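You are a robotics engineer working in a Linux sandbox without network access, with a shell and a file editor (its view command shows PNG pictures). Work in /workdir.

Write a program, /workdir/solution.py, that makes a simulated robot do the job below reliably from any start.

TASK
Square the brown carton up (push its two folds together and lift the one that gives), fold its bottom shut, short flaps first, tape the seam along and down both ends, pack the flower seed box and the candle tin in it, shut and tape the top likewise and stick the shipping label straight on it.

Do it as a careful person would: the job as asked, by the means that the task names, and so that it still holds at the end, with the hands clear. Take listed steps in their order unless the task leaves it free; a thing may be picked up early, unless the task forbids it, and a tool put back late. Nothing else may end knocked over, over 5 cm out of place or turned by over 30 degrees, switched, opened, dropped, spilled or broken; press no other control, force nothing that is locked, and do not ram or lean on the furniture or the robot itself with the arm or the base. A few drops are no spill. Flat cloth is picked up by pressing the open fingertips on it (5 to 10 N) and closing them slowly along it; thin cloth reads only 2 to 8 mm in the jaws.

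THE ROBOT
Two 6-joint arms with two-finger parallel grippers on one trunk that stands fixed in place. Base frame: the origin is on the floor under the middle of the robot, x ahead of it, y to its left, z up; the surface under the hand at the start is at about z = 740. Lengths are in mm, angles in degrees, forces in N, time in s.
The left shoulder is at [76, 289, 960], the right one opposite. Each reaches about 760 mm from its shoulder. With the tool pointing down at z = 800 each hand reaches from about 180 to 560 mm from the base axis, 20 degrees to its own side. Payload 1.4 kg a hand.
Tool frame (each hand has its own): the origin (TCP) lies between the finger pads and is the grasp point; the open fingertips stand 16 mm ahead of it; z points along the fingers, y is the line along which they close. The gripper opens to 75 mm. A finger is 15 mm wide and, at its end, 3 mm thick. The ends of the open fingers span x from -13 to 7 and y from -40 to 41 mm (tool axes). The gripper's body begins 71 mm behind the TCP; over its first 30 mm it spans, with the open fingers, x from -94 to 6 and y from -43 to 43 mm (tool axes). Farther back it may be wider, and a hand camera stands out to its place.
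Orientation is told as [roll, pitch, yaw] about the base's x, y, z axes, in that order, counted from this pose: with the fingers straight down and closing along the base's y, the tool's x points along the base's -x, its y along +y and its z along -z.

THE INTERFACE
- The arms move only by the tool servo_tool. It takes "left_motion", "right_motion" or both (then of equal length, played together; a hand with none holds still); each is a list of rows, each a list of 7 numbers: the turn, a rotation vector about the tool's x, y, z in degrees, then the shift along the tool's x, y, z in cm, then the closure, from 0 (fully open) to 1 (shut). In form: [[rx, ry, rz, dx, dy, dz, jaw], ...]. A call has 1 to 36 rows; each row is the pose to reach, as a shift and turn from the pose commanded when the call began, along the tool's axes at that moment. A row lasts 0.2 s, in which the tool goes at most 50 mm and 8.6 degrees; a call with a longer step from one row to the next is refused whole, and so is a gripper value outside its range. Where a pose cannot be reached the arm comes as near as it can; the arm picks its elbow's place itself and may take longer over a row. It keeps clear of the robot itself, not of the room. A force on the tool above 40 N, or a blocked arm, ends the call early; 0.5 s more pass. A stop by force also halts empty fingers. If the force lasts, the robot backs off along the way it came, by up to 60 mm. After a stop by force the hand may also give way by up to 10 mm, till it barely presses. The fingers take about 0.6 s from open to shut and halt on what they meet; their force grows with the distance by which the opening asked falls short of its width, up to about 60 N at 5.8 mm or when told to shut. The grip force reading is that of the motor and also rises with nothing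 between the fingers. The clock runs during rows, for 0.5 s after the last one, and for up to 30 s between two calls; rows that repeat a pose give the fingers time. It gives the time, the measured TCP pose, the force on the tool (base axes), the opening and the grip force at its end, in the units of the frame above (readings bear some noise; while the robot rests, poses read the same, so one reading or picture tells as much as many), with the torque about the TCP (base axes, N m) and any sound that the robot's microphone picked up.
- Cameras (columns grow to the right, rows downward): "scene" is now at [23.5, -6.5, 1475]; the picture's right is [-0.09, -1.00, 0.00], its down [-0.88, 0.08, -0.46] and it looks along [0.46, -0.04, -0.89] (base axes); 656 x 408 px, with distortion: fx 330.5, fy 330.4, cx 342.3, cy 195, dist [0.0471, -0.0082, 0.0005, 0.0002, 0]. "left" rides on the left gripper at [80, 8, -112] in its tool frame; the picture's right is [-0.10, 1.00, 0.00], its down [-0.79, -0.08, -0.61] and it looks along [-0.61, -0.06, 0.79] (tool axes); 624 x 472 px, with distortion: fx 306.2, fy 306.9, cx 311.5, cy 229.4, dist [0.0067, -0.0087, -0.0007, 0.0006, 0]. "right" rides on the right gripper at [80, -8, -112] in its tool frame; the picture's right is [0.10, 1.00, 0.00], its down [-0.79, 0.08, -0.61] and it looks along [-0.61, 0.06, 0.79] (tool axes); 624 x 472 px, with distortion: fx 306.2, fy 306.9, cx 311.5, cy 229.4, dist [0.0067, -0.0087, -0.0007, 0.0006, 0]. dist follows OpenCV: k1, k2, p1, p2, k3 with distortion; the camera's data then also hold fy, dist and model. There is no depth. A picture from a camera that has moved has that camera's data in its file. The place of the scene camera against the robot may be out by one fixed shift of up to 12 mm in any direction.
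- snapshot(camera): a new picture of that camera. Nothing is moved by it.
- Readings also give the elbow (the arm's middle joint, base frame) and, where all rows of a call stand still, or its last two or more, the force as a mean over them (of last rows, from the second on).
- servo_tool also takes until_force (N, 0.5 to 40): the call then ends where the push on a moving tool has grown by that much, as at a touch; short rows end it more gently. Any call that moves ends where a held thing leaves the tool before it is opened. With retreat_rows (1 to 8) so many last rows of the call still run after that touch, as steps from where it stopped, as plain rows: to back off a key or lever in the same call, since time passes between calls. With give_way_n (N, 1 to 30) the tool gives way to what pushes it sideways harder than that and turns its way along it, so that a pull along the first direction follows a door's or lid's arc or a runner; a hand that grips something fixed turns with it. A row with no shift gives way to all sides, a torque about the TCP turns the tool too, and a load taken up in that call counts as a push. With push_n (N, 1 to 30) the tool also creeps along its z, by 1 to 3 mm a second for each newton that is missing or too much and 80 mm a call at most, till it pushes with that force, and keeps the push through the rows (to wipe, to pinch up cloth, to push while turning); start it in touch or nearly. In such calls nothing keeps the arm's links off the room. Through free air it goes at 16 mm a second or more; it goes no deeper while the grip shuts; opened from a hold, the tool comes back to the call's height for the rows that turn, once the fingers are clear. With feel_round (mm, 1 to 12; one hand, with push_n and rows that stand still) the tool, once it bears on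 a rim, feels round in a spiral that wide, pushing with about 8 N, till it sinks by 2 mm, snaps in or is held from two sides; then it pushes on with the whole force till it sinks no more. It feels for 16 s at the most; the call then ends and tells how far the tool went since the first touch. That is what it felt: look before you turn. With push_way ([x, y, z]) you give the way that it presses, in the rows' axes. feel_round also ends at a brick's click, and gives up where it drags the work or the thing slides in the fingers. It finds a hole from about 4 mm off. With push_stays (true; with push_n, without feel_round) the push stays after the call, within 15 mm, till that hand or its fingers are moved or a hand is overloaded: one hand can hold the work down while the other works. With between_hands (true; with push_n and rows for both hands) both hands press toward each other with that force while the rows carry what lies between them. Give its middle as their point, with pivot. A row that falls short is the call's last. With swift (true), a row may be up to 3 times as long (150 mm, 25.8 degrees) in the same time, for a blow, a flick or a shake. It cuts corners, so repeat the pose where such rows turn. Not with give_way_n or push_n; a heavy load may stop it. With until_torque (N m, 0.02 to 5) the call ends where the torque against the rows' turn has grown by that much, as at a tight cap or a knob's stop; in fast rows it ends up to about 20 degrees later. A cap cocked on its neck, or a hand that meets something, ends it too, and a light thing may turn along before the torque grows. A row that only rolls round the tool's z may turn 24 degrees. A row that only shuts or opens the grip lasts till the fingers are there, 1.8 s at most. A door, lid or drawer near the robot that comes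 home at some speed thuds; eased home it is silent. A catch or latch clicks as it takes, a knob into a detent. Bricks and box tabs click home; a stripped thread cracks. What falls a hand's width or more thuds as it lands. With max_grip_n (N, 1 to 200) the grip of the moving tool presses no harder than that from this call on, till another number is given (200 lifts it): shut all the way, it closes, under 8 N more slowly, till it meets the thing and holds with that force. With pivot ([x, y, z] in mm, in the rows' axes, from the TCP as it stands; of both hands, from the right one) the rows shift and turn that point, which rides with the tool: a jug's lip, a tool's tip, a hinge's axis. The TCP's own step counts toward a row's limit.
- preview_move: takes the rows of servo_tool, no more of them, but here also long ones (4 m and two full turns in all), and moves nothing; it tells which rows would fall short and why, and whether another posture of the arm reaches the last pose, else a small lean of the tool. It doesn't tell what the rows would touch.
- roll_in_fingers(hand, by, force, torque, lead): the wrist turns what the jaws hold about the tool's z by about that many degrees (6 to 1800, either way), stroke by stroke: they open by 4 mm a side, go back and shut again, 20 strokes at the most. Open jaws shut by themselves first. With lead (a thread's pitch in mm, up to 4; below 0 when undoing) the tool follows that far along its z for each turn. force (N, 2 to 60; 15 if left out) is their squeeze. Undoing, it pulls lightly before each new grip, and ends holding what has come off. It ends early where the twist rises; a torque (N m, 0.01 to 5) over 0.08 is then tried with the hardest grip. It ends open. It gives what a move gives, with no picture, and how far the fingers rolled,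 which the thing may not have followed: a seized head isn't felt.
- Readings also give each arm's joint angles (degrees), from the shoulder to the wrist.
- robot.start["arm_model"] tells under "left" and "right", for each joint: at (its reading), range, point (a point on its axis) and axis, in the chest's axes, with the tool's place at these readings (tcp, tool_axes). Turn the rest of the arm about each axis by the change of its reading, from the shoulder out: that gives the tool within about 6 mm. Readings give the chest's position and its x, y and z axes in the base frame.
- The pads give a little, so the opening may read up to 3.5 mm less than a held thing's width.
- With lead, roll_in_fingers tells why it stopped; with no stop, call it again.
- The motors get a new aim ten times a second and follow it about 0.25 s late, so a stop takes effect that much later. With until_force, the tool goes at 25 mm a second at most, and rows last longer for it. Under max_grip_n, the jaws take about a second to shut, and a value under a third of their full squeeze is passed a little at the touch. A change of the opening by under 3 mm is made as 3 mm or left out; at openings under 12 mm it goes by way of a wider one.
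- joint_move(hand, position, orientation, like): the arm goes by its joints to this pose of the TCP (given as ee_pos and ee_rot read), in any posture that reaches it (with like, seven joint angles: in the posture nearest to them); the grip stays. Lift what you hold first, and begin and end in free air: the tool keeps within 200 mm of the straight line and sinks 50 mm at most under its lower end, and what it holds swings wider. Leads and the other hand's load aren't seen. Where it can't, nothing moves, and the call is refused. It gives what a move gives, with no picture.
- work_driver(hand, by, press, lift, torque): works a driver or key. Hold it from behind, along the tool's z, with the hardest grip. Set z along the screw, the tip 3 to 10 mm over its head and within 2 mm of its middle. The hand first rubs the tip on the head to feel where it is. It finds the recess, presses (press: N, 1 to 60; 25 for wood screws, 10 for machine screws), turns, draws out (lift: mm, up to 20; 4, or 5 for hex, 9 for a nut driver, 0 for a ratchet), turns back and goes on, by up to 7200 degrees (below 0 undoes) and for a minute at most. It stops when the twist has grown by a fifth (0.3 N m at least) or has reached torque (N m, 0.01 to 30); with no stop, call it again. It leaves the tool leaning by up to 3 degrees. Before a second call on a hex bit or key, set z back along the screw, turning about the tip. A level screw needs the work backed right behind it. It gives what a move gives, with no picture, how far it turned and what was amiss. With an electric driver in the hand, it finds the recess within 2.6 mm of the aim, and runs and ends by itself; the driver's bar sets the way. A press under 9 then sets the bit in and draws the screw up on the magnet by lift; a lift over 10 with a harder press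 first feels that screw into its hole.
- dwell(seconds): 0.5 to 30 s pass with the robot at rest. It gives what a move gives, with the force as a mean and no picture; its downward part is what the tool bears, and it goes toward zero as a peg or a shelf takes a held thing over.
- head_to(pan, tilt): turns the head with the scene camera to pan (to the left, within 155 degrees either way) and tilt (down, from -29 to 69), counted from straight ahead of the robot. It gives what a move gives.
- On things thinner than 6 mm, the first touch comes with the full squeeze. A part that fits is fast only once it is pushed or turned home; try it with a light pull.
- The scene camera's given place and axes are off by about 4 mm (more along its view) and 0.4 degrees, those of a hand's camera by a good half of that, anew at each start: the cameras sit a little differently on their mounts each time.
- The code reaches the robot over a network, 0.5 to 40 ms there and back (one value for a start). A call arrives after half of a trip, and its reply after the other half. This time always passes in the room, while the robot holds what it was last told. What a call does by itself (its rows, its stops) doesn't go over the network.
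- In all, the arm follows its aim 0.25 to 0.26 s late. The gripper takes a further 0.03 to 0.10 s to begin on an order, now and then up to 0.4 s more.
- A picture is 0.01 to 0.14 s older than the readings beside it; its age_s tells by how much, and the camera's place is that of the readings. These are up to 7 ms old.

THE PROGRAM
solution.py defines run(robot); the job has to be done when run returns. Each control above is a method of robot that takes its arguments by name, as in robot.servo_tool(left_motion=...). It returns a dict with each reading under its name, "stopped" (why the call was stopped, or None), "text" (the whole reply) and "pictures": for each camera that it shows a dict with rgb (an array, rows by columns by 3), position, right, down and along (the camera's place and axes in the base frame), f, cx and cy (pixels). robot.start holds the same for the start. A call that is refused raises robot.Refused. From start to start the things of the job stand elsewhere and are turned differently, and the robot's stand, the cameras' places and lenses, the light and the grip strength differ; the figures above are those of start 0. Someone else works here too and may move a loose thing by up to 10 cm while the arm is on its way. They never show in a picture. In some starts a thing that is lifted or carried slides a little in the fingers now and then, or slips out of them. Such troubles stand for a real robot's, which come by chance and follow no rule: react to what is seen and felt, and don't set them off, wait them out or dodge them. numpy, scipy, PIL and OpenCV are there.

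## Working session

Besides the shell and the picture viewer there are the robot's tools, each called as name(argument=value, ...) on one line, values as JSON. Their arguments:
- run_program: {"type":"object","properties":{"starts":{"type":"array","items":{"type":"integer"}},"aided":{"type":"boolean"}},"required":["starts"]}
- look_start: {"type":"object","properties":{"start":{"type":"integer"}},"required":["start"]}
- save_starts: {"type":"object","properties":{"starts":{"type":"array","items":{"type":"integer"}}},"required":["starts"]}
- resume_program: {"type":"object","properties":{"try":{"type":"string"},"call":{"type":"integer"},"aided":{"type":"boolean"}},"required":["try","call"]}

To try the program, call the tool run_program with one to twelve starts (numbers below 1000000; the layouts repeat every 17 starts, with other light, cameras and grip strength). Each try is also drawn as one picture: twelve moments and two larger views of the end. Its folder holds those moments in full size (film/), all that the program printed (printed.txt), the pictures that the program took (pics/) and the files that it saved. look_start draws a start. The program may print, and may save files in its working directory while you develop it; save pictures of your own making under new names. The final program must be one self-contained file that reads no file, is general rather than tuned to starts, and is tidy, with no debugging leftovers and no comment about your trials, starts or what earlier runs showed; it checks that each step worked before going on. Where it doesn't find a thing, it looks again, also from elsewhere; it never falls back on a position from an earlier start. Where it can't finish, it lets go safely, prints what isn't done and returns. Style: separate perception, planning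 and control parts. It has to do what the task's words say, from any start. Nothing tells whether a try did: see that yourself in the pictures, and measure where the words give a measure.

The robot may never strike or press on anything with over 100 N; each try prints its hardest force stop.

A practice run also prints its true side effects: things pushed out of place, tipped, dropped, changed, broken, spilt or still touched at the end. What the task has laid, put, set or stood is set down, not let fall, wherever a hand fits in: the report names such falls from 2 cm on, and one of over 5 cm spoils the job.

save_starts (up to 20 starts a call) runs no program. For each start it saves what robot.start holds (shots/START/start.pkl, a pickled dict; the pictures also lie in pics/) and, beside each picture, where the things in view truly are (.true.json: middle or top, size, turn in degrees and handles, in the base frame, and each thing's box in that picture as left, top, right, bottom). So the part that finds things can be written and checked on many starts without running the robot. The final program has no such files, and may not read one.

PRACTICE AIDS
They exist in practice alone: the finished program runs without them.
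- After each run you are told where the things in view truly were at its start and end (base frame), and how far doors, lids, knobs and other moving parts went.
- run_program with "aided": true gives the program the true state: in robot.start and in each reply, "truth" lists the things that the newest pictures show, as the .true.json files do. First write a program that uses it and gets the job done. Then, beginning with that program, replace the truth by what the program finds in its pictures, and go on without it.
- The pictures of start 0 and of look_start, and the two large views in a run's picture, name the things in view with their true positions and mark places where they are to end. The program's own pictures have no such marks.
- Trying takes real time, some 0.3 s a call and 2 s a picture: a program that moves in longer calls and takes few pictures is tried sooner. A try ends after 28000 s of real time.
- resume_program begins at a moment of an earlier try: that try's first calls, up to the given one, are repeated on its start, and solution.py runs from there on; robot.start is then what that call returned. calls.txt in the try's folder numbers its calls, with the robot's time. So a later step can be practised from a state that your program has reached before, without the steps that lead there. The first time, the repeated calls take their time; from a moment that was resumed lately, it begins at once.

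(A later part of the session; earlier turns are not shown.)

```bash
cd /workdir && for d in runs/103_*; do echo == $d; grep -n -i -E "trouble|tape length|done|blocked" $d/printed.txt | head -20; done
```

```text
== runs/103_start82
1:[0:0] [1:6] [2:55] [3:55] trouble: stopped in row 25 (left hand): the arm was blocked
== runs/103_start84
1:[0:0] [1:6] [2:51] [3:51] trouble: stopped in row 4 (left hand): the held thing left the tool
== runs/103_start88
1:[0:0] [1:6] [2:53] [3:53] [4:96] [5:134] [6:160] [7:208] [8:259] [9:279] [10:465] [11:632] [12:700] trouble: stopped in row 6 (left hand): the held thing left the tool
== runs/103_start90
1:[0:0] [1:6] [2:52] [3:52] [4:87] [5:126] [6:148] [7:193] [8:244] [9:264] [10:442] [11:648] [12:714] [13:762] [14:809] [15:967] [16:1132] trouble: the fingers have missed the label
== runs/103_start91
== runs/103_start92
== runs/103_start95
== runs/103_start98
```

```bash
cd /workdir && cat src/a_geometry.py src/d_control.py
```

```text
"""Makes up a flat carton, packs it, tapes it shut and labels it, with two arms.

The parts: geometry, perception, planning, control, and the job itself. Lengths are in mm, angles in
degrees, forces in N. A frame or pose is a 4 x 4 matrix in the robot's base frame.
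"""
import copy
import math
import re
from functools import cached_property
from itertools import product

import cv2
import numpy as np
from scipy import ndimage
from scipy.optimize import least_squares, minimize
from scipy.spatial.transform import Rotation

# ======================================================================================== geometry

TABLE = 740.0
HANDS = ('left', 'right')
SIDE = dict(left=1, right=-1)
OTHER = dict(left='right', right='left')
OPENING = 75.0
X, Y, Z = np.eye(3)
BASE = np.eye(4)


class Trouble(Exception):
    """A step did not go as it should."""


def vec(*a):
    return np.array(a, float)


def unit(v):
    v = np.asarray(v, float)
    return v / np.linalg.norm(v)


def sincos(a):
    return math.sin(math.radians(a)), math.cos(math.radians(a))


def wrap(a, period=360):
    return (a + period / 2) % period - period / 2


def rotv(v):
    """Rotation matrix of a rotation vector."""
    return cv2.Rodrigues(np.radians(np.asarray(v, float)))[0]


def logr(R):
    """Rotation vector of a rotation matrix."""
    return np.degrees(Rotation.from_matrix(R).as_rotvec())


def rx(a):
    return rotv([a, 0, 0])


def ry(a):
    return rotv([0, a, 0])


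def rz(a):
    return rotv([0, 0, a])


def pose(p, R):
    T = np.eye(4)
    T[:3, :3] = R
    T[:3, 3] = p
    return T


def inv(T):
    return pose(-T[:3, :3].T @ T[:3, 3], T[:3, :3].T)


def apply(T, points):
    return np.asarray(points, float) @ T[:3, :3].T + T[:3, 3]


def shift(x, y, z):
    return pose([x, y, z], np.eye(3))


def spin(yaw):
    return pose([0, 0, 0], rz(yaw))


def on_table(x, y, yaw):
    return pose([x, y, TABLE], rz(yaw))


def yaw_of(T):
    return math.degrees(math.atan2(T[1, 0], T[0, 0]))


def place_of(T):
    return vec(T[0, 3], T[1, 3], yaw_of(T))


def facing(T, yaw, period=180):
    """The frame of a symmetric thing, turned so that it heads as nearly as it can along yaw."""
    return T @ spin(wrap(yaw_of(T) - yaw, period) + yaw - yaw_of(T))


def apart(A, B, reach=100.0):
    """How far two frames differ, a turn counted by what it does at that reach."""
    return np.linalg.norm(A[:3, 3] - B[:3, 3]) + reach * np.linalg.norm(A[:3, :3] - B[:3, :3]) / math.sqrt(2)


def nudge(T, six):
    return T @ pose(six[:3], rotv(six[3:]))


def difference(A, B):
    """The shift and the turn that nudge A to B."""
    step = inv(A) @ B
    return np.r_[step[:3, 3], logr(step[:3, :3])]


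def from_rpy(r):
    return rz(r[2]) @ ry(r[1]) @ rx(r[0]) @ np.diag([-1.0, 1.0, -1.0])


def to_rpy(R):
    return Rotation.from_matrix(R @ np.diag([-1.0, 1.0, -1.0])).as_euler('xyz', degrees=True)


def aim(z, x_hint):
    """Tool axes with the fingers along z and the camera's side toward x_hint."""
    z = unit(z)
    x = unit(np.asarray(x_hint, float) - z * np.dot(x_hint, z))
    return np.column_stack([x, np.cross(z, x), z])


def blend(A, B, s):
    R = A[:3, :3] @ rotv(s * logr(A[:3, :3].T @ B[:3, :3]))
    return pose(A[:3, 3] + s * (B[:3, 3] - A[:3, 3]), R)


def line(A, B, step=40.0, turn=7.0, rows=0):
    """Poses from A (left out) to B, one for each row."""
    n = max(1, rows, math.ceil(np.linalg.norm(B[:3, 3] - A[:3, 3]) / step),
            math.ceil(np.linalg.norm(logr(A[:3, :3].T @ B[:3, :3])) / turn))
    return [blend(A, B, (i + 1) / n) for i in range(n)]


def corners(low, high):
    return np.array(list(product(*zip(low, high))), float)


def cylinder(x, y, radius, low, high):
    a = np.radians(np.arange(0, 360, 15))
    return np.vstack([np.c_[x + radius * np.cos(a), y + radius * np.sin(a), np.full(24, z)] for z in (low, high)])


class ArmModel:
    """Forward and closed-form inverse kinematics of one arm, in the base frame."""
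    USED = [0, 1, 3, 4, 5, 6]
    HOME = vec(0, 0, 90, 0, 90, 0)

    def __init__(self, model, chest):
        at = np.array(model['at'], float)[self.USED]
        self.lo, self.hi = np.array(model['range'], float)[self.USED].T
        T = np.eye(4)
        points, axes = [], []
        for i, d in zip(self.USED, self.HOME - at):
            p, a = np.array(model['point'][i]) + chest, unit(model['axis'][i])
            points.append(T[:3, :3] @ p + T[:3, 3])
            axes.append(np.round(T[:3, :3] @ a))
            T = T @ pose(p - rotv(a * d) @ p, rotv(a * d))
        tcp = T[:3, :3] @ (np.array(model['tcp']) + chest) + T[:3, 3]
        self.sign = vec(axes[0][2], 1, 1, 1, axes[4][2], axes[5][0])
        self.foot = vec(points[0][0], points[0][1], points[1][2])
        self.shoulder = points[1][0] - points[0][0]
        self.upper = points[2][2] - points[1][2]
        fore = points[3] - points[2]
        self.fore, self.crank = math.hypot(fore[0], fore[2]), math.atan2(fore[2], fore[0])
        self.link = points[4][0] - points[3][0]
        self.tip = vec(points[5][2] - tcp[2], 0, tcp[0] - points[4][0])

    def chain(self, q):
        """Tool poses and the shoulder, elbow, wrist and hand joints for joint angles (..., 6)."""
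        a1, a2, a3, a4, a5, a6 = np.moveaxis(np.radians(np.asarray(q, float) - self.HOME) * self.sign, -1, 0)
        zero = np.zeros_like(a1)
        out = np.stack([np.cos(a1), np.sin(a1), zero], -1)
        side = np.stack([-np.sin(a1), np.cos(a1), zero], -1)

        def dip(a):
            return out * np.cos(a)[..., None] - vec(0, 0, 1) * np.sin(a)[..., None]

        shoulder = self.foot + self.shoulder * out
        elbow = shoulder + self.upper * dip(a2 - math.pi / 2)
        wrist = elbow + self.fore * dip(a2 + a3 - self.crank)
        ahead, under = dip(a2 + a3 + a4), dip(a2 + a3 + a4 + math.pi / 2)
        hand = wrist + self.link * ahead
        z = ahead * np.cos(a5)[..., None] + side * np.sin(a5)[..., None]
        x = under * np.cos(a6)[..., None] + np.cross(z, under) * np.sin(a6)[..., None]
        T = np.zeros(np.shape(a1) + (4, 4))
        T[..., :3, :] = np.stack([x, np.cross(z, x), z, hand + self.tip[0] * x + self.tip[2] * z], -1)
        T[..., 3, 3] = 1
        return T, np.stack([shoulder, elbow, wrist, hand], -2)

    def fk(self, q):
        return self.chain(q)[0]

    def ik(self, T):
        """Joint angles for tool poses (..., 4, 4); an arm too short shows as an elbow angle below range."""
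        T = np.asarray(T, float)
        x, z = T[..., :3, 0], T[..., :3, 2]
        hand = T[..., :3, 3] - self.tip[0] * x - self.tip[2] * z - self.foot
        a1 = np.arctan2(hand[..., 1], hand[..., 0])
        c, s = np.cos(a1), np.sin(a1)
        a5 = np.arcsin(np.clip(z[..., 1] * c - z[..., 0] * s, -1, 1))
        pitch = np.arctan2(-z[..., 2], z[..., 0] * c + z[..., 1] * s)
        r = np.hypot(hand[..., 0], hand[..., 1]) - self.shoulder - self.link * np.cos(pitch)
        h = hand[..., 2] + self.link * np.sin(pitch)
        cos = (r * r + h * h - self.upper ** 2 - self.fore ** 2) / (2 * self.upper * self.fore)
        bend = np.arccos(np.clip(cos, -1, 1)) - np.maximum(cos - 1, 0)
        a2 = np.arctan2(r, h) - np.arctan2(self.fore * np.sin(bend), self.upper + self.fore * np.cos(bend))
        a3 = bend - math.pi / 2 + self.crank
        under = np.stack([-np.sin(pitch) * c, -np.sin(pitch) * s, -np.cos(pitch)], -1)
        a6 = np.arctan2((x * np.cross(z, under)).sum(-1), (x * under).sum(-1))
        return np.degrees(np.stack([a1, a2, a3, pitch - a2 - a3, a5, a6], -1)) * self.sign + self.HOME

    def jacobian(self, q, at=(0, 0, 0)):
        """Millimetres that a point of the tool goes for each degree of each joint (6, 3)."""
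        T = self.fk(q + np.vstack([np.zeros(6), 0.01 * np.eye(6)]))
        p = T[:, :3, 3] + T[:, :3, :3] @ np.asarray(at, float)
        return 100 * (p[1:] - p[0])

    def torques(self, q, force, at=(0, 0, 0)):
        """Joint torques (N m) that make a point of the tool push with this force."""
        return self.jacobian(q, at) @ np.asarray(force, float) / (1000 * math.radians(1))

    def margin(self, q):
        return np.minimum(q - self.lo, self.hi - q).min(-1)

    def changed(self, move, extra):
        """The same arm with its foot moved and a longer tool."""
        other = copy.copy(self)
        other.foot, other.tip = self.foot + move, self.tip + extra * Z
        return other


# ========================================================================================= control

class OutOfReach(Trouble):
    """A move was not made because an arm would have fallen short."""


class Arm:
    """State of one arm: what was commanded, what is read, and the calibration between them."""
    FRICTION = vec(0.2, 0.6, 0.6, 0.35, 0.35, 0.4)
    STIFFNESS = np.radians(vec(80, 80, 80, 10, 10, 10))

    def __init__(self, name, start):
        self.name = name
        self.model = self.told = ArmModel(start['arm_model'][name], np.array(start['chest position']))
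        self.offset, self.trim = np.zeros(6), np.zeros(6)
        self.carry()
        self.update(start)
        self.forget()
        self.gap, self.gripping = self.width, False

    def update(self, reply):
        self.reading = pose(reply[f'{self.name}_ee_pos'], from_rpy(reply[f'{self.name}_ee_rot']))
        self.width = float(reply[f'{self.name}_grip_width'])

    def calibrate(self, calibration):
        self.model, self.offset, _ = calibration.arm(self.name, calibration.x)
        self.goal = self.pose

    def carry(self, balls=NOTHING, load=(0, 0, 0, 0), point=(0, 0, 14)):
        """Tells the shape and the weight (place, N) of what the tool holds, and the point with which it pushes."""
        self.carried, self.load, self.point = balls, vec(*load), vec(*point)

    def forget(self):
        self.command, self.goal, self.lead, self.push = self.reading, self.pose, np.zeros(6), np.zeros(3)

    def learn(self):
        """Takes what the joints lack of their goals into the trim."""
        error = self.model.ik(self.goal) - self.q
        self.trim = np.clip(self.trim + 0.8 * error, -3, 3)
        self.lead = np.clip(self.lead + 1.5 * error, -self.FRICTION, self.FRICTION)

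    def needed_push(self, way, most):
        """The push, mainly along a way, that would bring the tool's point to its goal against a steady resistance."""
        J = self.model.jacobian(self.q, self.point)
        compliance = J.T @ (J / self.STIFFNESS[:, None]) / (1000 * math.radians(1))
        force = self.push + 0.8 * np.linalg.solve(compliance, self.lag)
        aside = force - force @ way * way
        along = self.push @ way + 0.8 * self.lag @ way / (way @ compliance @ way)
        return np.clip(along, 0, most) * way + aside * 3.5 / max(np.linalg.norm(aside), 3.5)

    @property
    def lag(self):
        return apply(self.goal, self.point) - apply(self.pose, self.point)

    @property
    def q(self):
        return self.told.ik(self.reading) + self.offset

    @property
    def pose(self):
        return self.model.fk(self.q)

    def as_obstacle(self):
        return OtherArm(self.model, self.q, self.width, self.carried)

    def commands(self, path, push):
        """What to command so that the tool truly follows the path, against its friction and a growing push."""
        before, out = self.model.ik(self.goal), []
        for q, force in zip(self.model.ik(np.array(path)), np.linspace(self.push, push, len(path) + 1)[1:]):
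            self.lead = np.clip(self.lead + 3 * (q - before), -self.FRICTION, self.FRICTION)
            before = q
            torques = self.model.torques(q, force, self.point) + self.model.torques(q, self.load[3] * Z, self.load[:3])
            out.append(q - self.offset + self.lead + self.trim + torques / self.STIFFNESS)
        self.goal, self.push = path[-1], np.array(push, float)
        return list(self.told.fk(np.clip(out, self.told.lo + 1, self.told.hi - 1)))


class Rig:
    """Moves both arms along paths of true poses, and takes pictures."""

    def __init__(self, robot):
        self.robot = robot
        self.arm = {hand: Arm(hand, robot.start) for hand in HANDS}
        self.left, self.right = self.arm['left'], self.arm['right']
        self.calibration = Calibration({hand: arm.told for hand, arm in self.arm.items()})
        self.sounds = []

    def take(self, reply):
        self.sounds += str(reply.get('heard') or '').replace(',', ' ').split()
        for arm in self.arm.values():
            arm.update(reply)
        return reply

    def dwell(self, seconds):
        self.take(self.robot.dwell(seconds=seconds))

    def come_to_rest(self):
        for _ in range(5):
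            before = [arm.reading for arm in self.arm.values()]
            self.dwell(0.5)
            if all(apart(T, arm.reading) < 0.8 for T, arm in zip(before, self.arm.values())):
                break

    def held_up(self, hand, by):
        """Tells whether a hand stays that far from its goal, also when it has stopped swinging."""
        if np.linalg.norm(self.arm[hand].lag) > by:
            self.come_to_rest()
        return np.linalg.norm(self.arm[hand].lag) > by

    def look(self, camera='scene', with_loads=False):
        """Takes a picture and blanks the arms in it, and what they carry unless that is to be seen."""
        if camera in HANDS or with_loads:
            self.come_to_rest()
        picture = self.robot.snapshot(camera=camera)['pictures'][camera]
        view = View(picture, camera, self.arm[camera].reading if camera in HANDS else None)
        view.T = self.calibration.camera(view)
        for hand, arm in self.arm.items():
            view.hide(arm_solids(arm.model, arm.q, arm.width, NOTHING if with_loads else arm.carried, hand == camera))
        return view

    def send(self, commands, gaps, strict=False, **options):
        """Plays commanded poses. A strict move is left out if it would fall short."""
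        before, rows = {hand: self.arm[hand].command for hand in commands}, []
        for i in range(len(next(iter(commands.values())))):
            parts = max(len(line(before[hand], path[i], 49, 8.4)) for hand, path in commands.items())
            rows += [{hand: (blend(before[hand], path[i], (k + 1) / parts), gaps[hand][i]) for hand, path in commands.items()}
                     for k in range(parts)]
            before = {hand: path[i] for hand, path in commands.items()}
        for first in range(0, len(rows), 36):
            chunk = rows[first:first + 36]
            motions = {f'{hand}_motion': [self.row(hand, *row[hand]) for row in chunk] for hand in commands}
            forecast = self.robot.preview_move(**motions)['text']
            if strict and 'fall short' in forecast:
                for hand in commands:
                    self.arm[hand].goal = self.arm[hand].pose
                raise OutOfReach('an arm has no free way')
            for hand in commands:
                self.arm[hand].command, self.arm[hand].gap = chunk[-1][hand]
            reply = self.take(self.robot.servo_tool(**motions, **options))
            stopped = str(reply['stopped'] or '')
            let_go = re.search(r'row (\d+) \((\w+) hand\): the held thing left', stopped)
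            harmless = not stopped or let_go and not self.arm[let_go[2]].gripping
            if let_go:
                self.arm[let_go[2]].gripping = False
            for hand in commands:
                if stopped or f'{hand} hand would fall short' in forecast or f'{hand} hand out of reach' in reply['text']:
                    self.resync(hand, harmless)
            if not harmless:
                raise Trouble(stopped.split(';')[0])
            if stopped:
                rest = rows[first + int(let_go[1]) - 1:]
                return self.send(*[{hand: [row[hand][i] for row in rest] for hand in commands} for i in (0, 1)], **options)

    def row(self, hand, command, gap):
        step = inv(self.arm[hand].command) @ command
        return [float(x) for x in (*logr(step[:3, :3]), *step[:3, 3] / 10, np.clip(1 - gap / OPENING, 0, 1))]

    def resync(self, hand, keep_goal):
        """Makes the commanded pose known again after a move that did not end as told."""
        arm = self.arm[hand]
        goal, push = arm.goal, arm.push
        arm.forget()
        try:
            self.take(self.robot.joint_move(hand=hand, position=arm.command[:3, 3].tolist(),
                                            orientation=to_rpy(arm.command[:3, :3]).tolist()))
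        except self.robot.Refused:
            pass
        if keep_goal:
            arm.goal, arm.push = goal, push

    def play(self, paths, gaps=None, push=None, **options):
        """Follows one true pose a row with each hand."""
        n = max(len(path) for path in paths.values())
        commands, opening = {}, {}
        for hand, path in paths.items():
            arm = self.arm[hand]
            commands[hand] = arm.commands(list(path) + [path[-1]] * (n - len(path)), (push or {}).get(hand, arm.push))
            opening[hand] = np.broadcast_to((gaps or {}).get(hand, arm.gap), n)
        self.send(commands, opening, **options)

    def move(self, goals, step=40.0, turn=7.0, rows=0, gaps=None, push=None):
        """Straight lines to a pose, or through a list of poses, for each hand."""
        paths = {}
        for hand, stops in goals.items():
            before, paths[hand] = self.arm[hand].goal, []
            for T in stops if isinstance(stops, list) else [stops]:
                paths[hand] += line(before, T, step, turn, rows)
                before = T
        self.play(paths, gaps, push)

    def press(self, rows=3, **forces):
        """Changes the hands' pushes where they stand."""
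        self.play({hand: [self.arm[hand].goal] * rows for hand in forces}, push=forces)

    def travel(self, hand, goal, obstacles, gap=None, gentle=False):
        """Goes to a pose through free air."""
        arm = self.arm[hand]
        gap = arm.gap if gap is None else gap
        balls = np.vstack([hand_balls(max(gap, arm.width)), arm.carried])
        obstacles = [*obstacles, *BODY, self.arm[OTHER[hand]].as_obstacle()]
        for margin in (25, 45, 70):
            way, miss = find_route(arm, arm.model.ik(arm.goal), arm.model.ik(goal), balls, obstacles, margin)
            if miss > margin:
                break
            try:
                rows = rows_along(arm.model, way, *((25, 5) if gentle else (40, 7)))
                self.play({hand: rows}, {hand: gap}, {hand: 0 * Z}, strict=True)
            except OutOfReach:
                continue
            if self.held_up(hand, 18):
                arm.trim = np.zeros(6)
                self.resync(hand, False)
                self.move({hand: goal}, 10)
            return
        raise OutOfReach(f'the {hand} arm has no free way')

    def settle(self, *hands, tries=3):
        """Trims the commands till the hands are at their goals; for free air only."""
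        for _ in range(tries):
            off = {self.arm[hand]: (self.arm[hand].lag, self.arm[hand].trim) for hand in hands
                   if np.linalg.norm(self.arm[hand].lag) > 1.5}
            if not off:
                break
            for arm in off:
                arm.learn()
            self.play({arm.name: [arm.goal] for arm in off})
            for arm, (lag, trim) in off.items():
                if np.linalg.norm(lag) > 8 and arm.lag @ lag > 0.85 * lag @ lag:
                    arm.trim = trim
                    raise Trouble(f'the {arm.name} hand is held up by something')

    def creep(self, hand, path):
        """Follows a way in free air and trims the commands as it goes, so that the joints' friction does not turn round."""
        for goal in path[:-1]:
            self.play({hand: [goal] * 2})
            self.arm[hand].learn()
        self.play({hand: [path[-1]] * 2})

    def insist(self, ways, most, balanced=dict):
        """Pushes harder along these ways till the hands are at their goals."""
        for _ in range(3):
            if max(np.linalg.norm(self.arm[hand].lag) for hand in ways) > 4:
                self.press(2, **balanced({hand: self.arm[hand].needed_push(way, most) for hand, way in ways.items()}))

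    def jaws(self, hand, gap, rows=4, **options):
        self.arm[hand].gripping = False
        self.send({hand: [self.arm[hand].command] * rows}, {hand: [gap] * rows}, **options)

    def grip(self, hand, force):
        self.jaws(hand, 0, 7, max_grip_n=force)
        self.arm[hand].gripping = True
        return self.arm[hand].width
```

```bash
cd /workdir && sed -n 1,480p src/e_job.py
```

```text
# ========================================================================================= the job

class Taping:
    """One strip of tape: up the far wall, along the seam and down the near wall, the left hand holding the flaps."""
    HOLDING = 13.0

    def __init__(self, rig, carton, upright, obstacles, laid):
        self.rig, self.carton, self.obstacles = rig, carton, obstacles
        self.top, self.grip, self.bias = SHUT_TOP[upright], GUN_GRIP, np.zeros(3)
        self.stuck_at = LONG / 2 - laid

    def roller(self):
        return apply(inv(self.carton) @ self.rig.right.pose, self.rig.right.point)

    def roll(self, x, z, slope, push=(0, 0, 0), rows=2):
        """Moves the roller, z counted from the top, and steers it back to the seam; gives the sounds heard."""
        rig, heard = self.rig, len(self.rig.sounds)
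        goals = dict(right=gun_pose(self.carton, self.grip, x + self.bias[0], self.top + z + self.bias[2], slope, self.bias[1]))
        if rig.left.push.any():
            goals['left'] = rig.left.goal
        pushes = dict(right=vec(*push), left=vec(-0.7 * push[0], 0, -self.HOLDING))
        rig.move(goals, 10, 4, rows, push={hand: self.carton[:3, :3] @ force for hand, force in pushes.items()})
        self.bias[1] = np.clip(self.bias[1] - 0.7 * self.roller()[1], -25, 25)
        return rig.sounds[heard:]

    def hold(self, hold, lift):
        rig = self.rig
        block = carton_block(self.carton, self.top + lift - 25)
        rig.travel('left', straddle_pose(self.carton, hold, 0, 0, self.top + lift), [*self.obstacles, block], OPENING)
        rig.settle('left', tries=1)
        rig.move(dict(left=straddle_pose(self.carton, hold, 0, 0, self.top + 2)), 8, push=dict(left=-self.HOLDING * Z))

    def let_go(self, hold, *way):
        rig = self.rig
        rig.move(dict(left=shift(0, 0, 6) @ rig.left.goal), rows=4, push=dict(left=0 * Z))
        rig.move(dict(left=[straddle_pose(self.carton, hold, x, y, self.top + z) for x, y, z in way]), 20)
        if rig.held_up('left', 40):
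            raise Trouble('the left hand does not get clear')

    def start(self, empty):
        """Brings the roller over the far end and sees where it truly is, as the gun sags and slides in the fingers."""
        rig = self.rig
        block = carton_block(self.carton, self.top + 50)
        rig.travel('right', gun_pose(self.carton, self.grip, 150, self.top + 25, 62), [*self.obstacles, block], gentle=True)
        rig.settle('right')
        view = rig.look(with_loads=True)
        gun = rig.right.pose @ inv(self.grip)
        off = find_roller(view, empty, gun)
        if off is None:
            raise Trouble('the tape gun does not sit well in the hand')
        self.grip = slid_grip(self.grip, off @ gun[:3, 2])
        rig.right.point = apply(inv(self.grip), ROLLER)

    def far_wall(self):
        """Presses the tape's end on the far wall and rolls up; again and harder if no tape is heard to come off."""
        for force in (4.5, 6, 7.5):
            self.rig.move(dict(right=gun_pose(self.carton, self.grip, 142 + self.bias[0], self.top - 50, FAR_SLOPE)), 15)
            self.rig.settle('right')
            self.roll(122, -52, FAR_SLOPE, rows=3)
            heard = self.roll(125, -52, FAR_SLOPE, (-force, 0, 0), 4)
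            for z in (-42, -32, -22, -12):
                heard += self.roll(125, z, FAR_SLOPE, (-force, 0, 0))
            self.bias[0] = np.clip(self.roller()[0] - 122.5, -20, 12)
            if 'rip' in heard + self.roll(127, -10, FAR_SLOPE, rows=4):
                self.roll(127, 16, FAR_SLOPE)
                return
        raise Trouble('the tape does not stick to the far wall')

    def set_down(self, force):
        """Sets the roller on the top, a little before the tape's end."""
        x = self.stuck_at = float(np.clip(self.stuck_at + 12, -76, 102))
        self.roll(x, 16, top_slope(x))
        self.roll(x, 9, top_slope(x))
        self.roll(x, 9, top_slope(x), (0, 0, -force), 4)
        self.bias[2] = np.clip(self.roller()[2] - self.top - 7.5, -6, 6)
        return x

    def along(self, x, end):
        """Rolls along the top; where no tape is heard to come off for a while, it goes back and presses harder."""
        force = 5.0
        while x > end:
            x = max(x - 12, end)
            if 'rip' in self.roll(x, 9, top_slope(x), (-1, 0, -force)):
                self.stuck_at = x
            elif self.stuck_at - x > 45:
                force += 2
                if force > 11:
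                    raise Trouble('the tape does not come off the roll')
                self.roll(x, 18, top_slope(x), rows=3)
                x = self.set_down(force)
        return x

    def near_wall(self, slope):
        """Rolls down the near wall and tilts the gun till its blade cuts the tape."""
        self.bias[2] = np.clip(self.roller()[2] - self.top - 7.5, -8, 8)
        self.roll(-102, 16, slope, rows=4)
        for x, z in ((-133, 16), (-133, -17), (-120, -17)):
            self.roll(x, z, slope)
        heard = self.roll(-123, -18, slope, (4.5, 0, 0), 4)
        for z, tilt in [(z, 0) for z in (-26, -35, -44, -53, -60)] + [(-60, tilt) for tilt in range(4, 25, 4)]:
            heard += self.roll(-123, z, slope + tilt, (4.5, 0, 0))
            if 'snap' in heard and (z < -40 or heard.count('rip') > 2):
                break
        slope = np.clip(slope + tilt, NEAR_SLOPE + 8, 60)
        self.roll(-140, z + 5, slope, rows=4)
        self.rig.move(dict(right=gun_pose(self.carton, self.grip, -150 + self.bias[0], self.top + 35, slope)), 20)

    def lay(self, near_slope):
        """Lays the strip, or what is missing of it."""
        if self.stuck_at > 44:
            self.hold(FIRST_HOLD, 75)
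            if self.stuck_at > 100:
                self.far_wall()
            x = self.along(self.set_down(5), 58)
            self.let_go(FIRST_HOLD, (-6, 30, 21), (-6, 60, 35), (10, 150, 80))
        else:
            x = self.set_down(5)
        x = self.along(x, -76)
        self.hold(SECOND_HOLD, 35)
        self.along(x, -100)
        self.near_wall(near_slope)
        self.let_go(SECOND_HOLD, (-28, 100, 70))


class Job:
    """The steps of the job. Each looks first, acts if it has to, and is called again till it sees its aim reached."""
    HEAD = (-14, 54)
    STATES = dict(lying=(lying_shape, (85,), (10,), 160), inverted=(standing_shape(False), None, (3, 10, 10, 10), 256),
                  tumbled=(tumbled_shape, (), (), 230), upright=(standing_shape(True), None, (3, 10, 10, 10), 182))

    def __init__(self, robot):
        self.rig = Rig(robot)
        self.items = make_items()
        self.poster, self.left_edge = on_table(640, -150, 0), 330.0
        self.feeder = self.gun = self.gun_home = self.table = self.places = self.view = None
        self.state, self.carton, self.clutter = 'flat', None, []
        self.flaps, self.short_leans = (0, 0, 0), (0, 0)
        self.holding, self.rest = {}, dict(PARK)
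        self.label_hand, self.label_pressed = None, False
        self.squeeze = 15.0
        self.strips = self.nudges = 0

    def steps(self):
        box, tin = self.items
        return [('look over the table', self.survey), ('calibrate', self.calibrate), ('plan the places', self.plan_places),
                (f'set the {box.name} aside', lambda: self.set_aside(box)), (f'set the {tin.name} aside', lambda: self.set_aside(tin)),
                ('bring the carton within reach', self.fetch), ('calibrate at the work place', self.calibrate),
                ('square the carton up', self.square), ('stand it bottom up', self.invert),
                ('fold the bottom shut', lambda: self.fold_end(False)), ('tape the bottom', lambda: self.tape_end(False)),
                ('turn the carton over', self.turn_over),
                (f'pack the {box.name}', lambda: self.pack(box)), (f'pack the {tin.name}', lambda: self.pack(tin)),
                ('fold the top shut', lambda: self.fold_end(True)), ('tape the top', lambda: self.tape_end(True)),
                ('stick the label on', self.label)]

    # What is in the way, and looking.

    @property
    def tall(self):
        return [*poster_blocks(self.poster), wall_block(self.left_edge)]

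    def carton_blocks(self):
        if self.carton is None:
            return []
        if self.state == 'flat':
            return [Block(self.carton.frame, (-112, -127, 0), (262, 127, 12))]
        height = self.STATES[self.state][3]
        if self.state in ('lying', 'tumbled'):
            half = 115 if self.state == 'lying' else 80
            return [Block(self.carton.frame, (-128, -half, 0), (128, half, height))]
        return [carton_block(self.carton.frame, height - 76 * (1 - sincos(min(self.flaps))[1]))]

    def in_transit(self):
        return [LOW_THINGS, *self.tall, *self.carton_blocks()]

    def fixtures(self):
        return [*self.tall, *feeder_blocks(self.feeder), *gun_blocks(self.gun), *self.clutter, *BODY]

    def at_table(self, but=None):
        loose = [item.block() for item in self.items if item is not but and not item.packed]
        return [*self.fixtures(), *loose]

    def go(self, hand, goal, gap=None, gentle=False):
        """Travels to a pose; the other arm makes way if it has to."""
        try:
            self.rig.travel(hand, goal, self.in_transit(), gap, gentle)
        except OutOfReach:
            self.park(OTHER[hand])
            self.rig.travel(hand, goal, self.in_transit(), gap, gentle)

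    def park(self, *hands):
        for hand in sorted(hands or HANDS, key=lambda hand: -self.rig.arm[hand].goal[2, 3]):
            if apart(self.rig.arm[hand].goal, self.rest[hand]) > 40:
                self.view = None
                self.rig.travel(hand, self.rest[hand], self.in_transit(), gentle=self.rig.arm[hand].gripping)

    def overview(self):
        self.park()
        if self.view is None:
            self.view = self.rig.look()
        return self.view

    def find(self, name, finder, least=0.45):
        """Looks for a thing: from the head as it stands, then with the head turned."""
        seen = finder(self.overview())
        if seen.quality < least:
            for head in (self.HEAD, (12, 56), (-35, 52), (-10, 66)):
                self.rig.robot.head_to(pan=head[0], tilt=head[1])
                seen = finder(self.rig.look())
                if seen.quality >= least:
                    break
            self.rig.robot.head_to(pan=self.HEAD[0], tilt=self.HEAD[1])
            self.view = None
        if seen.quality < least:
            raise Trouble(f'the {name} is not to be seen')
        return seen

    def fit_carton(self, view, state):
        if state == 'flat':
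            return find_flat_carton(view)
        shape, extra, spread, _ = self.STATES[state]
        yaws, extra = (range(-120, 60, 12), (90, *self.flaps)) if extra is None else (range(-48, 49, 12), extra)
        return find_carton(view, shape, self.carton.frame, yaws, extra, spread)

    def observe(self, *states):
        """Finds the carton and tells in which of these states it is."""
        fits = {}

        def finder(view):
            fits.update({state: self.fit_carton(view, state) for state in states})
            return fits[max(states, key=lambda state: fits[state].pixels * (1.01 if state == self.state else 1))]

        self.carton = self.find('carton', finder)
        self.state = next(state for state in states if fits[state] is self.carton)
        return self.state

    def confirm(self):
        """With the hands about to touch the carton, checks that it still is where it was seen."""
        seen, view = self.carton, self.rig.look()
        shape = flat_shape if self.state == 'flat' else lambda: self.STATES[self.state][0](*seen.extra)
        if Match(view, shape, seen.frame, 40).share_seen(shape(), seen.frame) < 0.4:
            return
        now = refine(view, shape, seen.frame)
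        if now.quality < 0.3 or apart(now.frame, seen.frame) > 16:
            raise Trouble('the carton has been moved')

    def approach(self, hand, name, shape, frame, ready, gap):
        """Goes to a pose in a thing's frame and looks at the thing from there; gives the thing's frame."""
        for _ in range(3):
            self.go(hand, frame @ ready, gap)
            self.rig.settle(hand)
            seen = refine(self.rig.look(hand), shape, frame, margin=60)
            if seen.quality < 0.4 or apart(seen.frame, frame, 0) > 35:
                break
            found = pose(seen.frame[:3, 3], frame[:3, :3]) if shape is tin_shape else seen.frame
            if apart(found, frame) < 18:
                return found
            frame = found
        raise Trouble(f'the {name} has been moved')

    def reach_for(self, hand, name, shape, frame, ready, grip, gap):
        """Lowers the open hand round a thing, with a last look before the fingers pass its top; gives the thing's frame."""
        rig, frame = self.rig, self.approach(hand, name, shape, frame, ready, gap)
        way = [frame @ blend(grip, ready, height / (ready[2, 3] - grip[2, 3])) for height in (34, 11, 0)]
        rig.move({hand: way[0]}, 15)
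        rig.settle(hand, tries=1)
        seen = refine(rig.look(hand), shape, frame)
        if seen.quality < 0.35 or apart(seen.frame @ grip, frame @ grip, 0) > 12:
            raise Trouble(f'the {name} has been moved')
        for goal in way[1:]:
            rig.move({hand: goal}, 10)
            if rig.arm[hand].lag[2] < -9:
                raise Trouble(f'the {hand} hand has come down on something')
        return frame

    # Getting ready.

    def survey(self):
        self.rig.robot.head_to(pan=self.HEAD[0], tilt=self.HEAD[1])
        self.observe('flat')
        self.find_surroundings()
        return True

    def find_surroundings(self):
        poster = find_poster(self.overview())
        self.poster = poster.frame if poster.quality > 0.35 else self.poster
        self.left_edge = max(self.left_edge, find_left_edge(self.overview()))
        rolls = (find_spare_roll(self.overview()), 55, 0.4), (find_printer_roll(self.overview()), 85, 0.6)
        self.clutter = [block for roll, height, least in rolls if roll.quality > least for block in roll_blocks(roll.frame, height)]

    def calibrate(self):
        rig = self.rig
        self.observe('flat')
        before, views = self.carton.frame, []
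        for hand in HANDS:
            for goal in viewing_poses(rig.arm[hand], apply(before, (75, 0, 10)), [*self.in_transit(), *BODY], 5):
                try:
                    rig.travel(hand, goal, self.in_transit(), OPENING)
                except OutOfReach:
                    continue
                views.append(rig.look(hand))
            self.park()
        self.observe('flat')
        if apart(self.carton.frame, before) > 4:
            raise Trouble('the carton has been moved')
        calibration, agreeing = rig.calibration.extended([self.overview(), *views], before)
        if min(agreeing.count(hand) for hand in HANDS) < 3:
            raise Trouble('the pictures of the carton do not agree')
        rig.calibration = calibration
        for arm in rig.arm.values():
            arm.calibrate(calibration)
        self.view.T = calibration.camera(self.view)
        return True

    def plan_places(self):
        self.observe('flat')
        self.feeder = self.find('shipping label', find_feeder, 0.6).frame
        self.gun = self.find('tape gun', find_gun).frame
        for item in self.items:
            item.frame = self.find(item.name, item.find).frame
        self.find_surroundings()
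        loose = [apply(item.frame, item.shape()['thing'][0]) for item in self.items]
        self.table = TableMap(self.overview(), [apply(self.carton.frame, flat_shape()['card'][0]), *loose], feeder_blocks(self.feeder)[1])
        self.places = Places(self.rig.arm, self.table, self.fixtures(), self.items)
        return True

    # The two things to be packed.

    def best_grip(self, hand, item, leans, rolls):
        """The best grip with the opening of the jaws for it, and its comfort."""
        grips = item.grips(leans, rolls)
        options = [[item.frame @ grip, item.frame @ above(grip)] for grip, _, _ in grips]
        obstacles = [TABLE_TOP, *self.at_table(item), *(self.carton_blocks() if self.state != 'flat' else [])]
        costs = [0.05 * lean + 0.3 * abs(roll) + 5 * item.failures_with(grip) for grip, lean, roll in grips]
        for gap in (OPENING, item.size[1] + 15):
            best, ease = best_of(self.rig.arm[hand], options, costs, gap, obstacles)
            if ease > 5:
                break
        return (grips[best][0], gap), ease

    def pick(self, hand, item, grip, gap):
        rig = self.rig
        item.tried.append(item.frame @ grip)
        item.frame = self.reach_for(hand, item.name, item.shape, item.frame, above(grip), grip, gap)
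        if abs(rig.grip(hand, item.force) - item.size[1] + 1.5) > 6:
            raise Trouble(f'the {item.name} is not between the fingers')
        self.holding[hand], item.tried = (item, grip), []
        rig.arm[hand].carry(carried_balls(grip, item.balls()))
        rig.move({hand: shift(0, 0, 100) @ item.frame @ grip}, 15)

    def release(self, hand, gap):
        self.rig.jaws(hand, gap, 5)
        self.rig.arm[hand].carry()
        del self.holding[hand]

    def free_spot(self, hand, item, grip):
        """A frame where this grip can set the thing down and the left hand take it again; for that hand, out of the way."""
        taken = [*self.carton_blocks(), *(other.block() for other in self.items if other is not item and not other.packed)]
        least, liked = (self.places.busy_to + 25, (360, 220)) if hand == 'left' else (-40, (380, 60))
        spots = [vec(x, y, TABLE) for x in range(240, 541, 20) for y in np.arange(least, 420, 20)]
        spots = [p for p in spots if min(block.distance(p) for block in taken) > 75]
        spots = sorted(spots, key=lambda p: 0.1 * math.dist(p[:2], liked) - min(self.table.room(p[None])[0], 60))[:40]
        frames = np.array([on_table(p[0], p[1], yaw) for p in spots for yaw in range(-180, 180, 20)])
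        obstacles, balls = [TABLE_TOP, *self.fixtures(), *taken], hand_balls(OPENING)
        down = comfort(self.rig.arm[hand], frames @ grip, balls, obstacles)
        again = np.max([comfort(self.rig.left, frames @ g, balls, obstacles) for g, _, _ in item.grips([item.lean], [0])[::3 if len(item.headings) > 2 else 1]], 0)
        room = np.minimum(self.table.room(frames[:, :3, 3]), 60)
        return frames[np.argmax(2 * np.minimum(down, 10) + 2 * np.minimum(again, 10) + 0.5 * room - 0.002 * np.arange(len(frames)))]

    def put_down(self, hand):
        rig = self.rig
        item, grip = self.holding[hand]
        spot = self.free_spot(hand, item, grip)
        self.go(hand, shift(0, 0, 90) @ spot @ grip, gentle=True)
        rig.move({hand: shift(0, 0, 15) @ spot @ grip}, 15)
        rig.settle(hand)
        rig.move({hand: shift(0, 0, -1) @ spot @ grip}, 5)
        self.release(hand, OPENING)
        item.frame = spot
        rig.move({hand: shift(0, 0, 80) @ spot @ grip}, 20)

    def move_item(self, item):
        choices = {hand: self.best_grip(hand, item, range(0, 51, 10), (0, -10, 10, -20, 20)) for hand in HANDS}
        hand = 'left' if choices['left'][1] > min(choices['right'][1], 4) - 1 else 'right'
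        self.pick(hand, item, *choices[hand][0])
        self.put_down(hand)

    def set_aside(self, item):
        item.frame = self.find(item.name, item.find).frame
        if item.frame[1, 3] > self.places.busy_to and self.best_grip('left', item, [item.lean], [0])[1] > 5:
            return True
        self.move_item(item)
        return False

    def pack(self, item):
        rig = self.rig
        self.observe('upright')
        if item.packed:
            seen = item.find(self.overview())
            inside = seen.frame is None or np.all(np.abs(apply(inv(self.carton.frame), seen.frame[:3, 3])[:2]) < (125, 100))
            item.packed = inside or seen.quality < 0.5
            return item.packed
        if not self.relocate(self.places.top_across):
            return False
        item.frame = self.find(item.name, item.find).frame
        grip, ease = self.best_grip('left', item, [item.lean], [0])
        if ease < 2:
            self.move_item(item)
            return False
        self.pick('left', item, *grip)
        way = [reach_in(facing(self.carton.frame, -90), *point) for point in item.way]
        self.go('left', way[0], gentle=True)
        rig.settle('left')
        self.confirm()
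        for goal in way[1:]:
            rig.move(dict(left=goal), 10, 3)
            if rig.held_up('left', 18):
                raise Trouble(f'the {item.name} does not go in')
        self.release('left', item.size[1] + 7)
        item.packed = True
        rig.move(dict(left=way[-2::-1]), 12, 3)
        return False

    # From a flat carton to a tube that stands bottom up.

    def ready_to_square(self):
        frame = self.carton.frame
        room = comfort(self.rig.right, lift_pose(frame, 275, 0), hand_balls(7), self.at_table())
        return apart(frame, self.places.flat, 200) < (32 if room > 1 else 12)

    def fetch(self):
        """Drags the flat carton to its place with the fingertips, keeping away from the back of the table."""
        rig = self.rig
        self.observe('flat')
        start, goal = self.carton.frame, self.places.flat
        if self.ready_to_square():
            return True
        touches = plan_drag(rig.arm, start, goal, self.at_table())

        def at(frame, z):
            return {hand: drag_pose(rig.arm[hand], frame, spot, z, pitch) for hand, (spot, pitch) in touches.items()}

        if len(touches) == 1:
            goal = pose(blend(start, goal, 0.45)[:3, 3], start[:3, :3])
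            way = line(start, goal, 10)
        else:
            beyond = blend(start, goal, 1 + min(12 / apart(start, goal, 0), 1.2))
            near, far = sorted((start, beyond), key=lambda frame: frame[0, 3])
            bend = blend(on_table(near[0, 3], far[1, 3], yaw_of(goal)), near, 0.25)
            way = line(start, bend, 10, 2.5) + line(bend, beyond, 10, 2.5)
        for hand, ready in at(start, 60).items():
            self.go(hand, ready, 0)
        rig.move(at(start, 22), 15)
        rig.settle(*touches)
        self.confirm()
        rig.move(at(start, 8), rows=4, push=dict.fromkeys(touches, -(8 - 2 * len(touches)) * Z))
        rig.play({hand: [at(frame, 8)[hand] for frame in way] for hand in touches})
        rig.press(2, **dict.fromkeys(touches, 0 * Z))
        self.carton.frame = goal
        rig.move(at(goal, 70), 20)
        return False

    def square(self):
        """Pushes the two folds together, lifts the one that gives and bends the tube past square, as it springs back."""
        rig = self.rig
        if self.observe('flat', 'lying') == 'lying':
            corner, flat = self.carton.extra[0], self.carton.frame @ spin(-90)
            if corner > 80:
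                return True
        elif not self.fetch():
            return False
        else:
            corner, flat = 0.0, self.carton.frame
        styles = list(product((45, 38, 52), (0, 12, 24, -12), (0, -15, -30)))
        options = [[stop_pose(flat, u, z, style) for u, z in ((-132, 60), (-113, 1), (-150, 3))] for style in styles]
        costs = [0.1 * abs(tilt - 45) + 0.05 * abs(heading) + 0.05 * abs(v) for tilt, heading, v in styles]
        style = styles[best_of(rig.left, options, costs, 0, self.at_table())[0]]
        along = flat[:3, 0]

        def stop(u, z):
            return stop_pose(flat, u, z, style)
```

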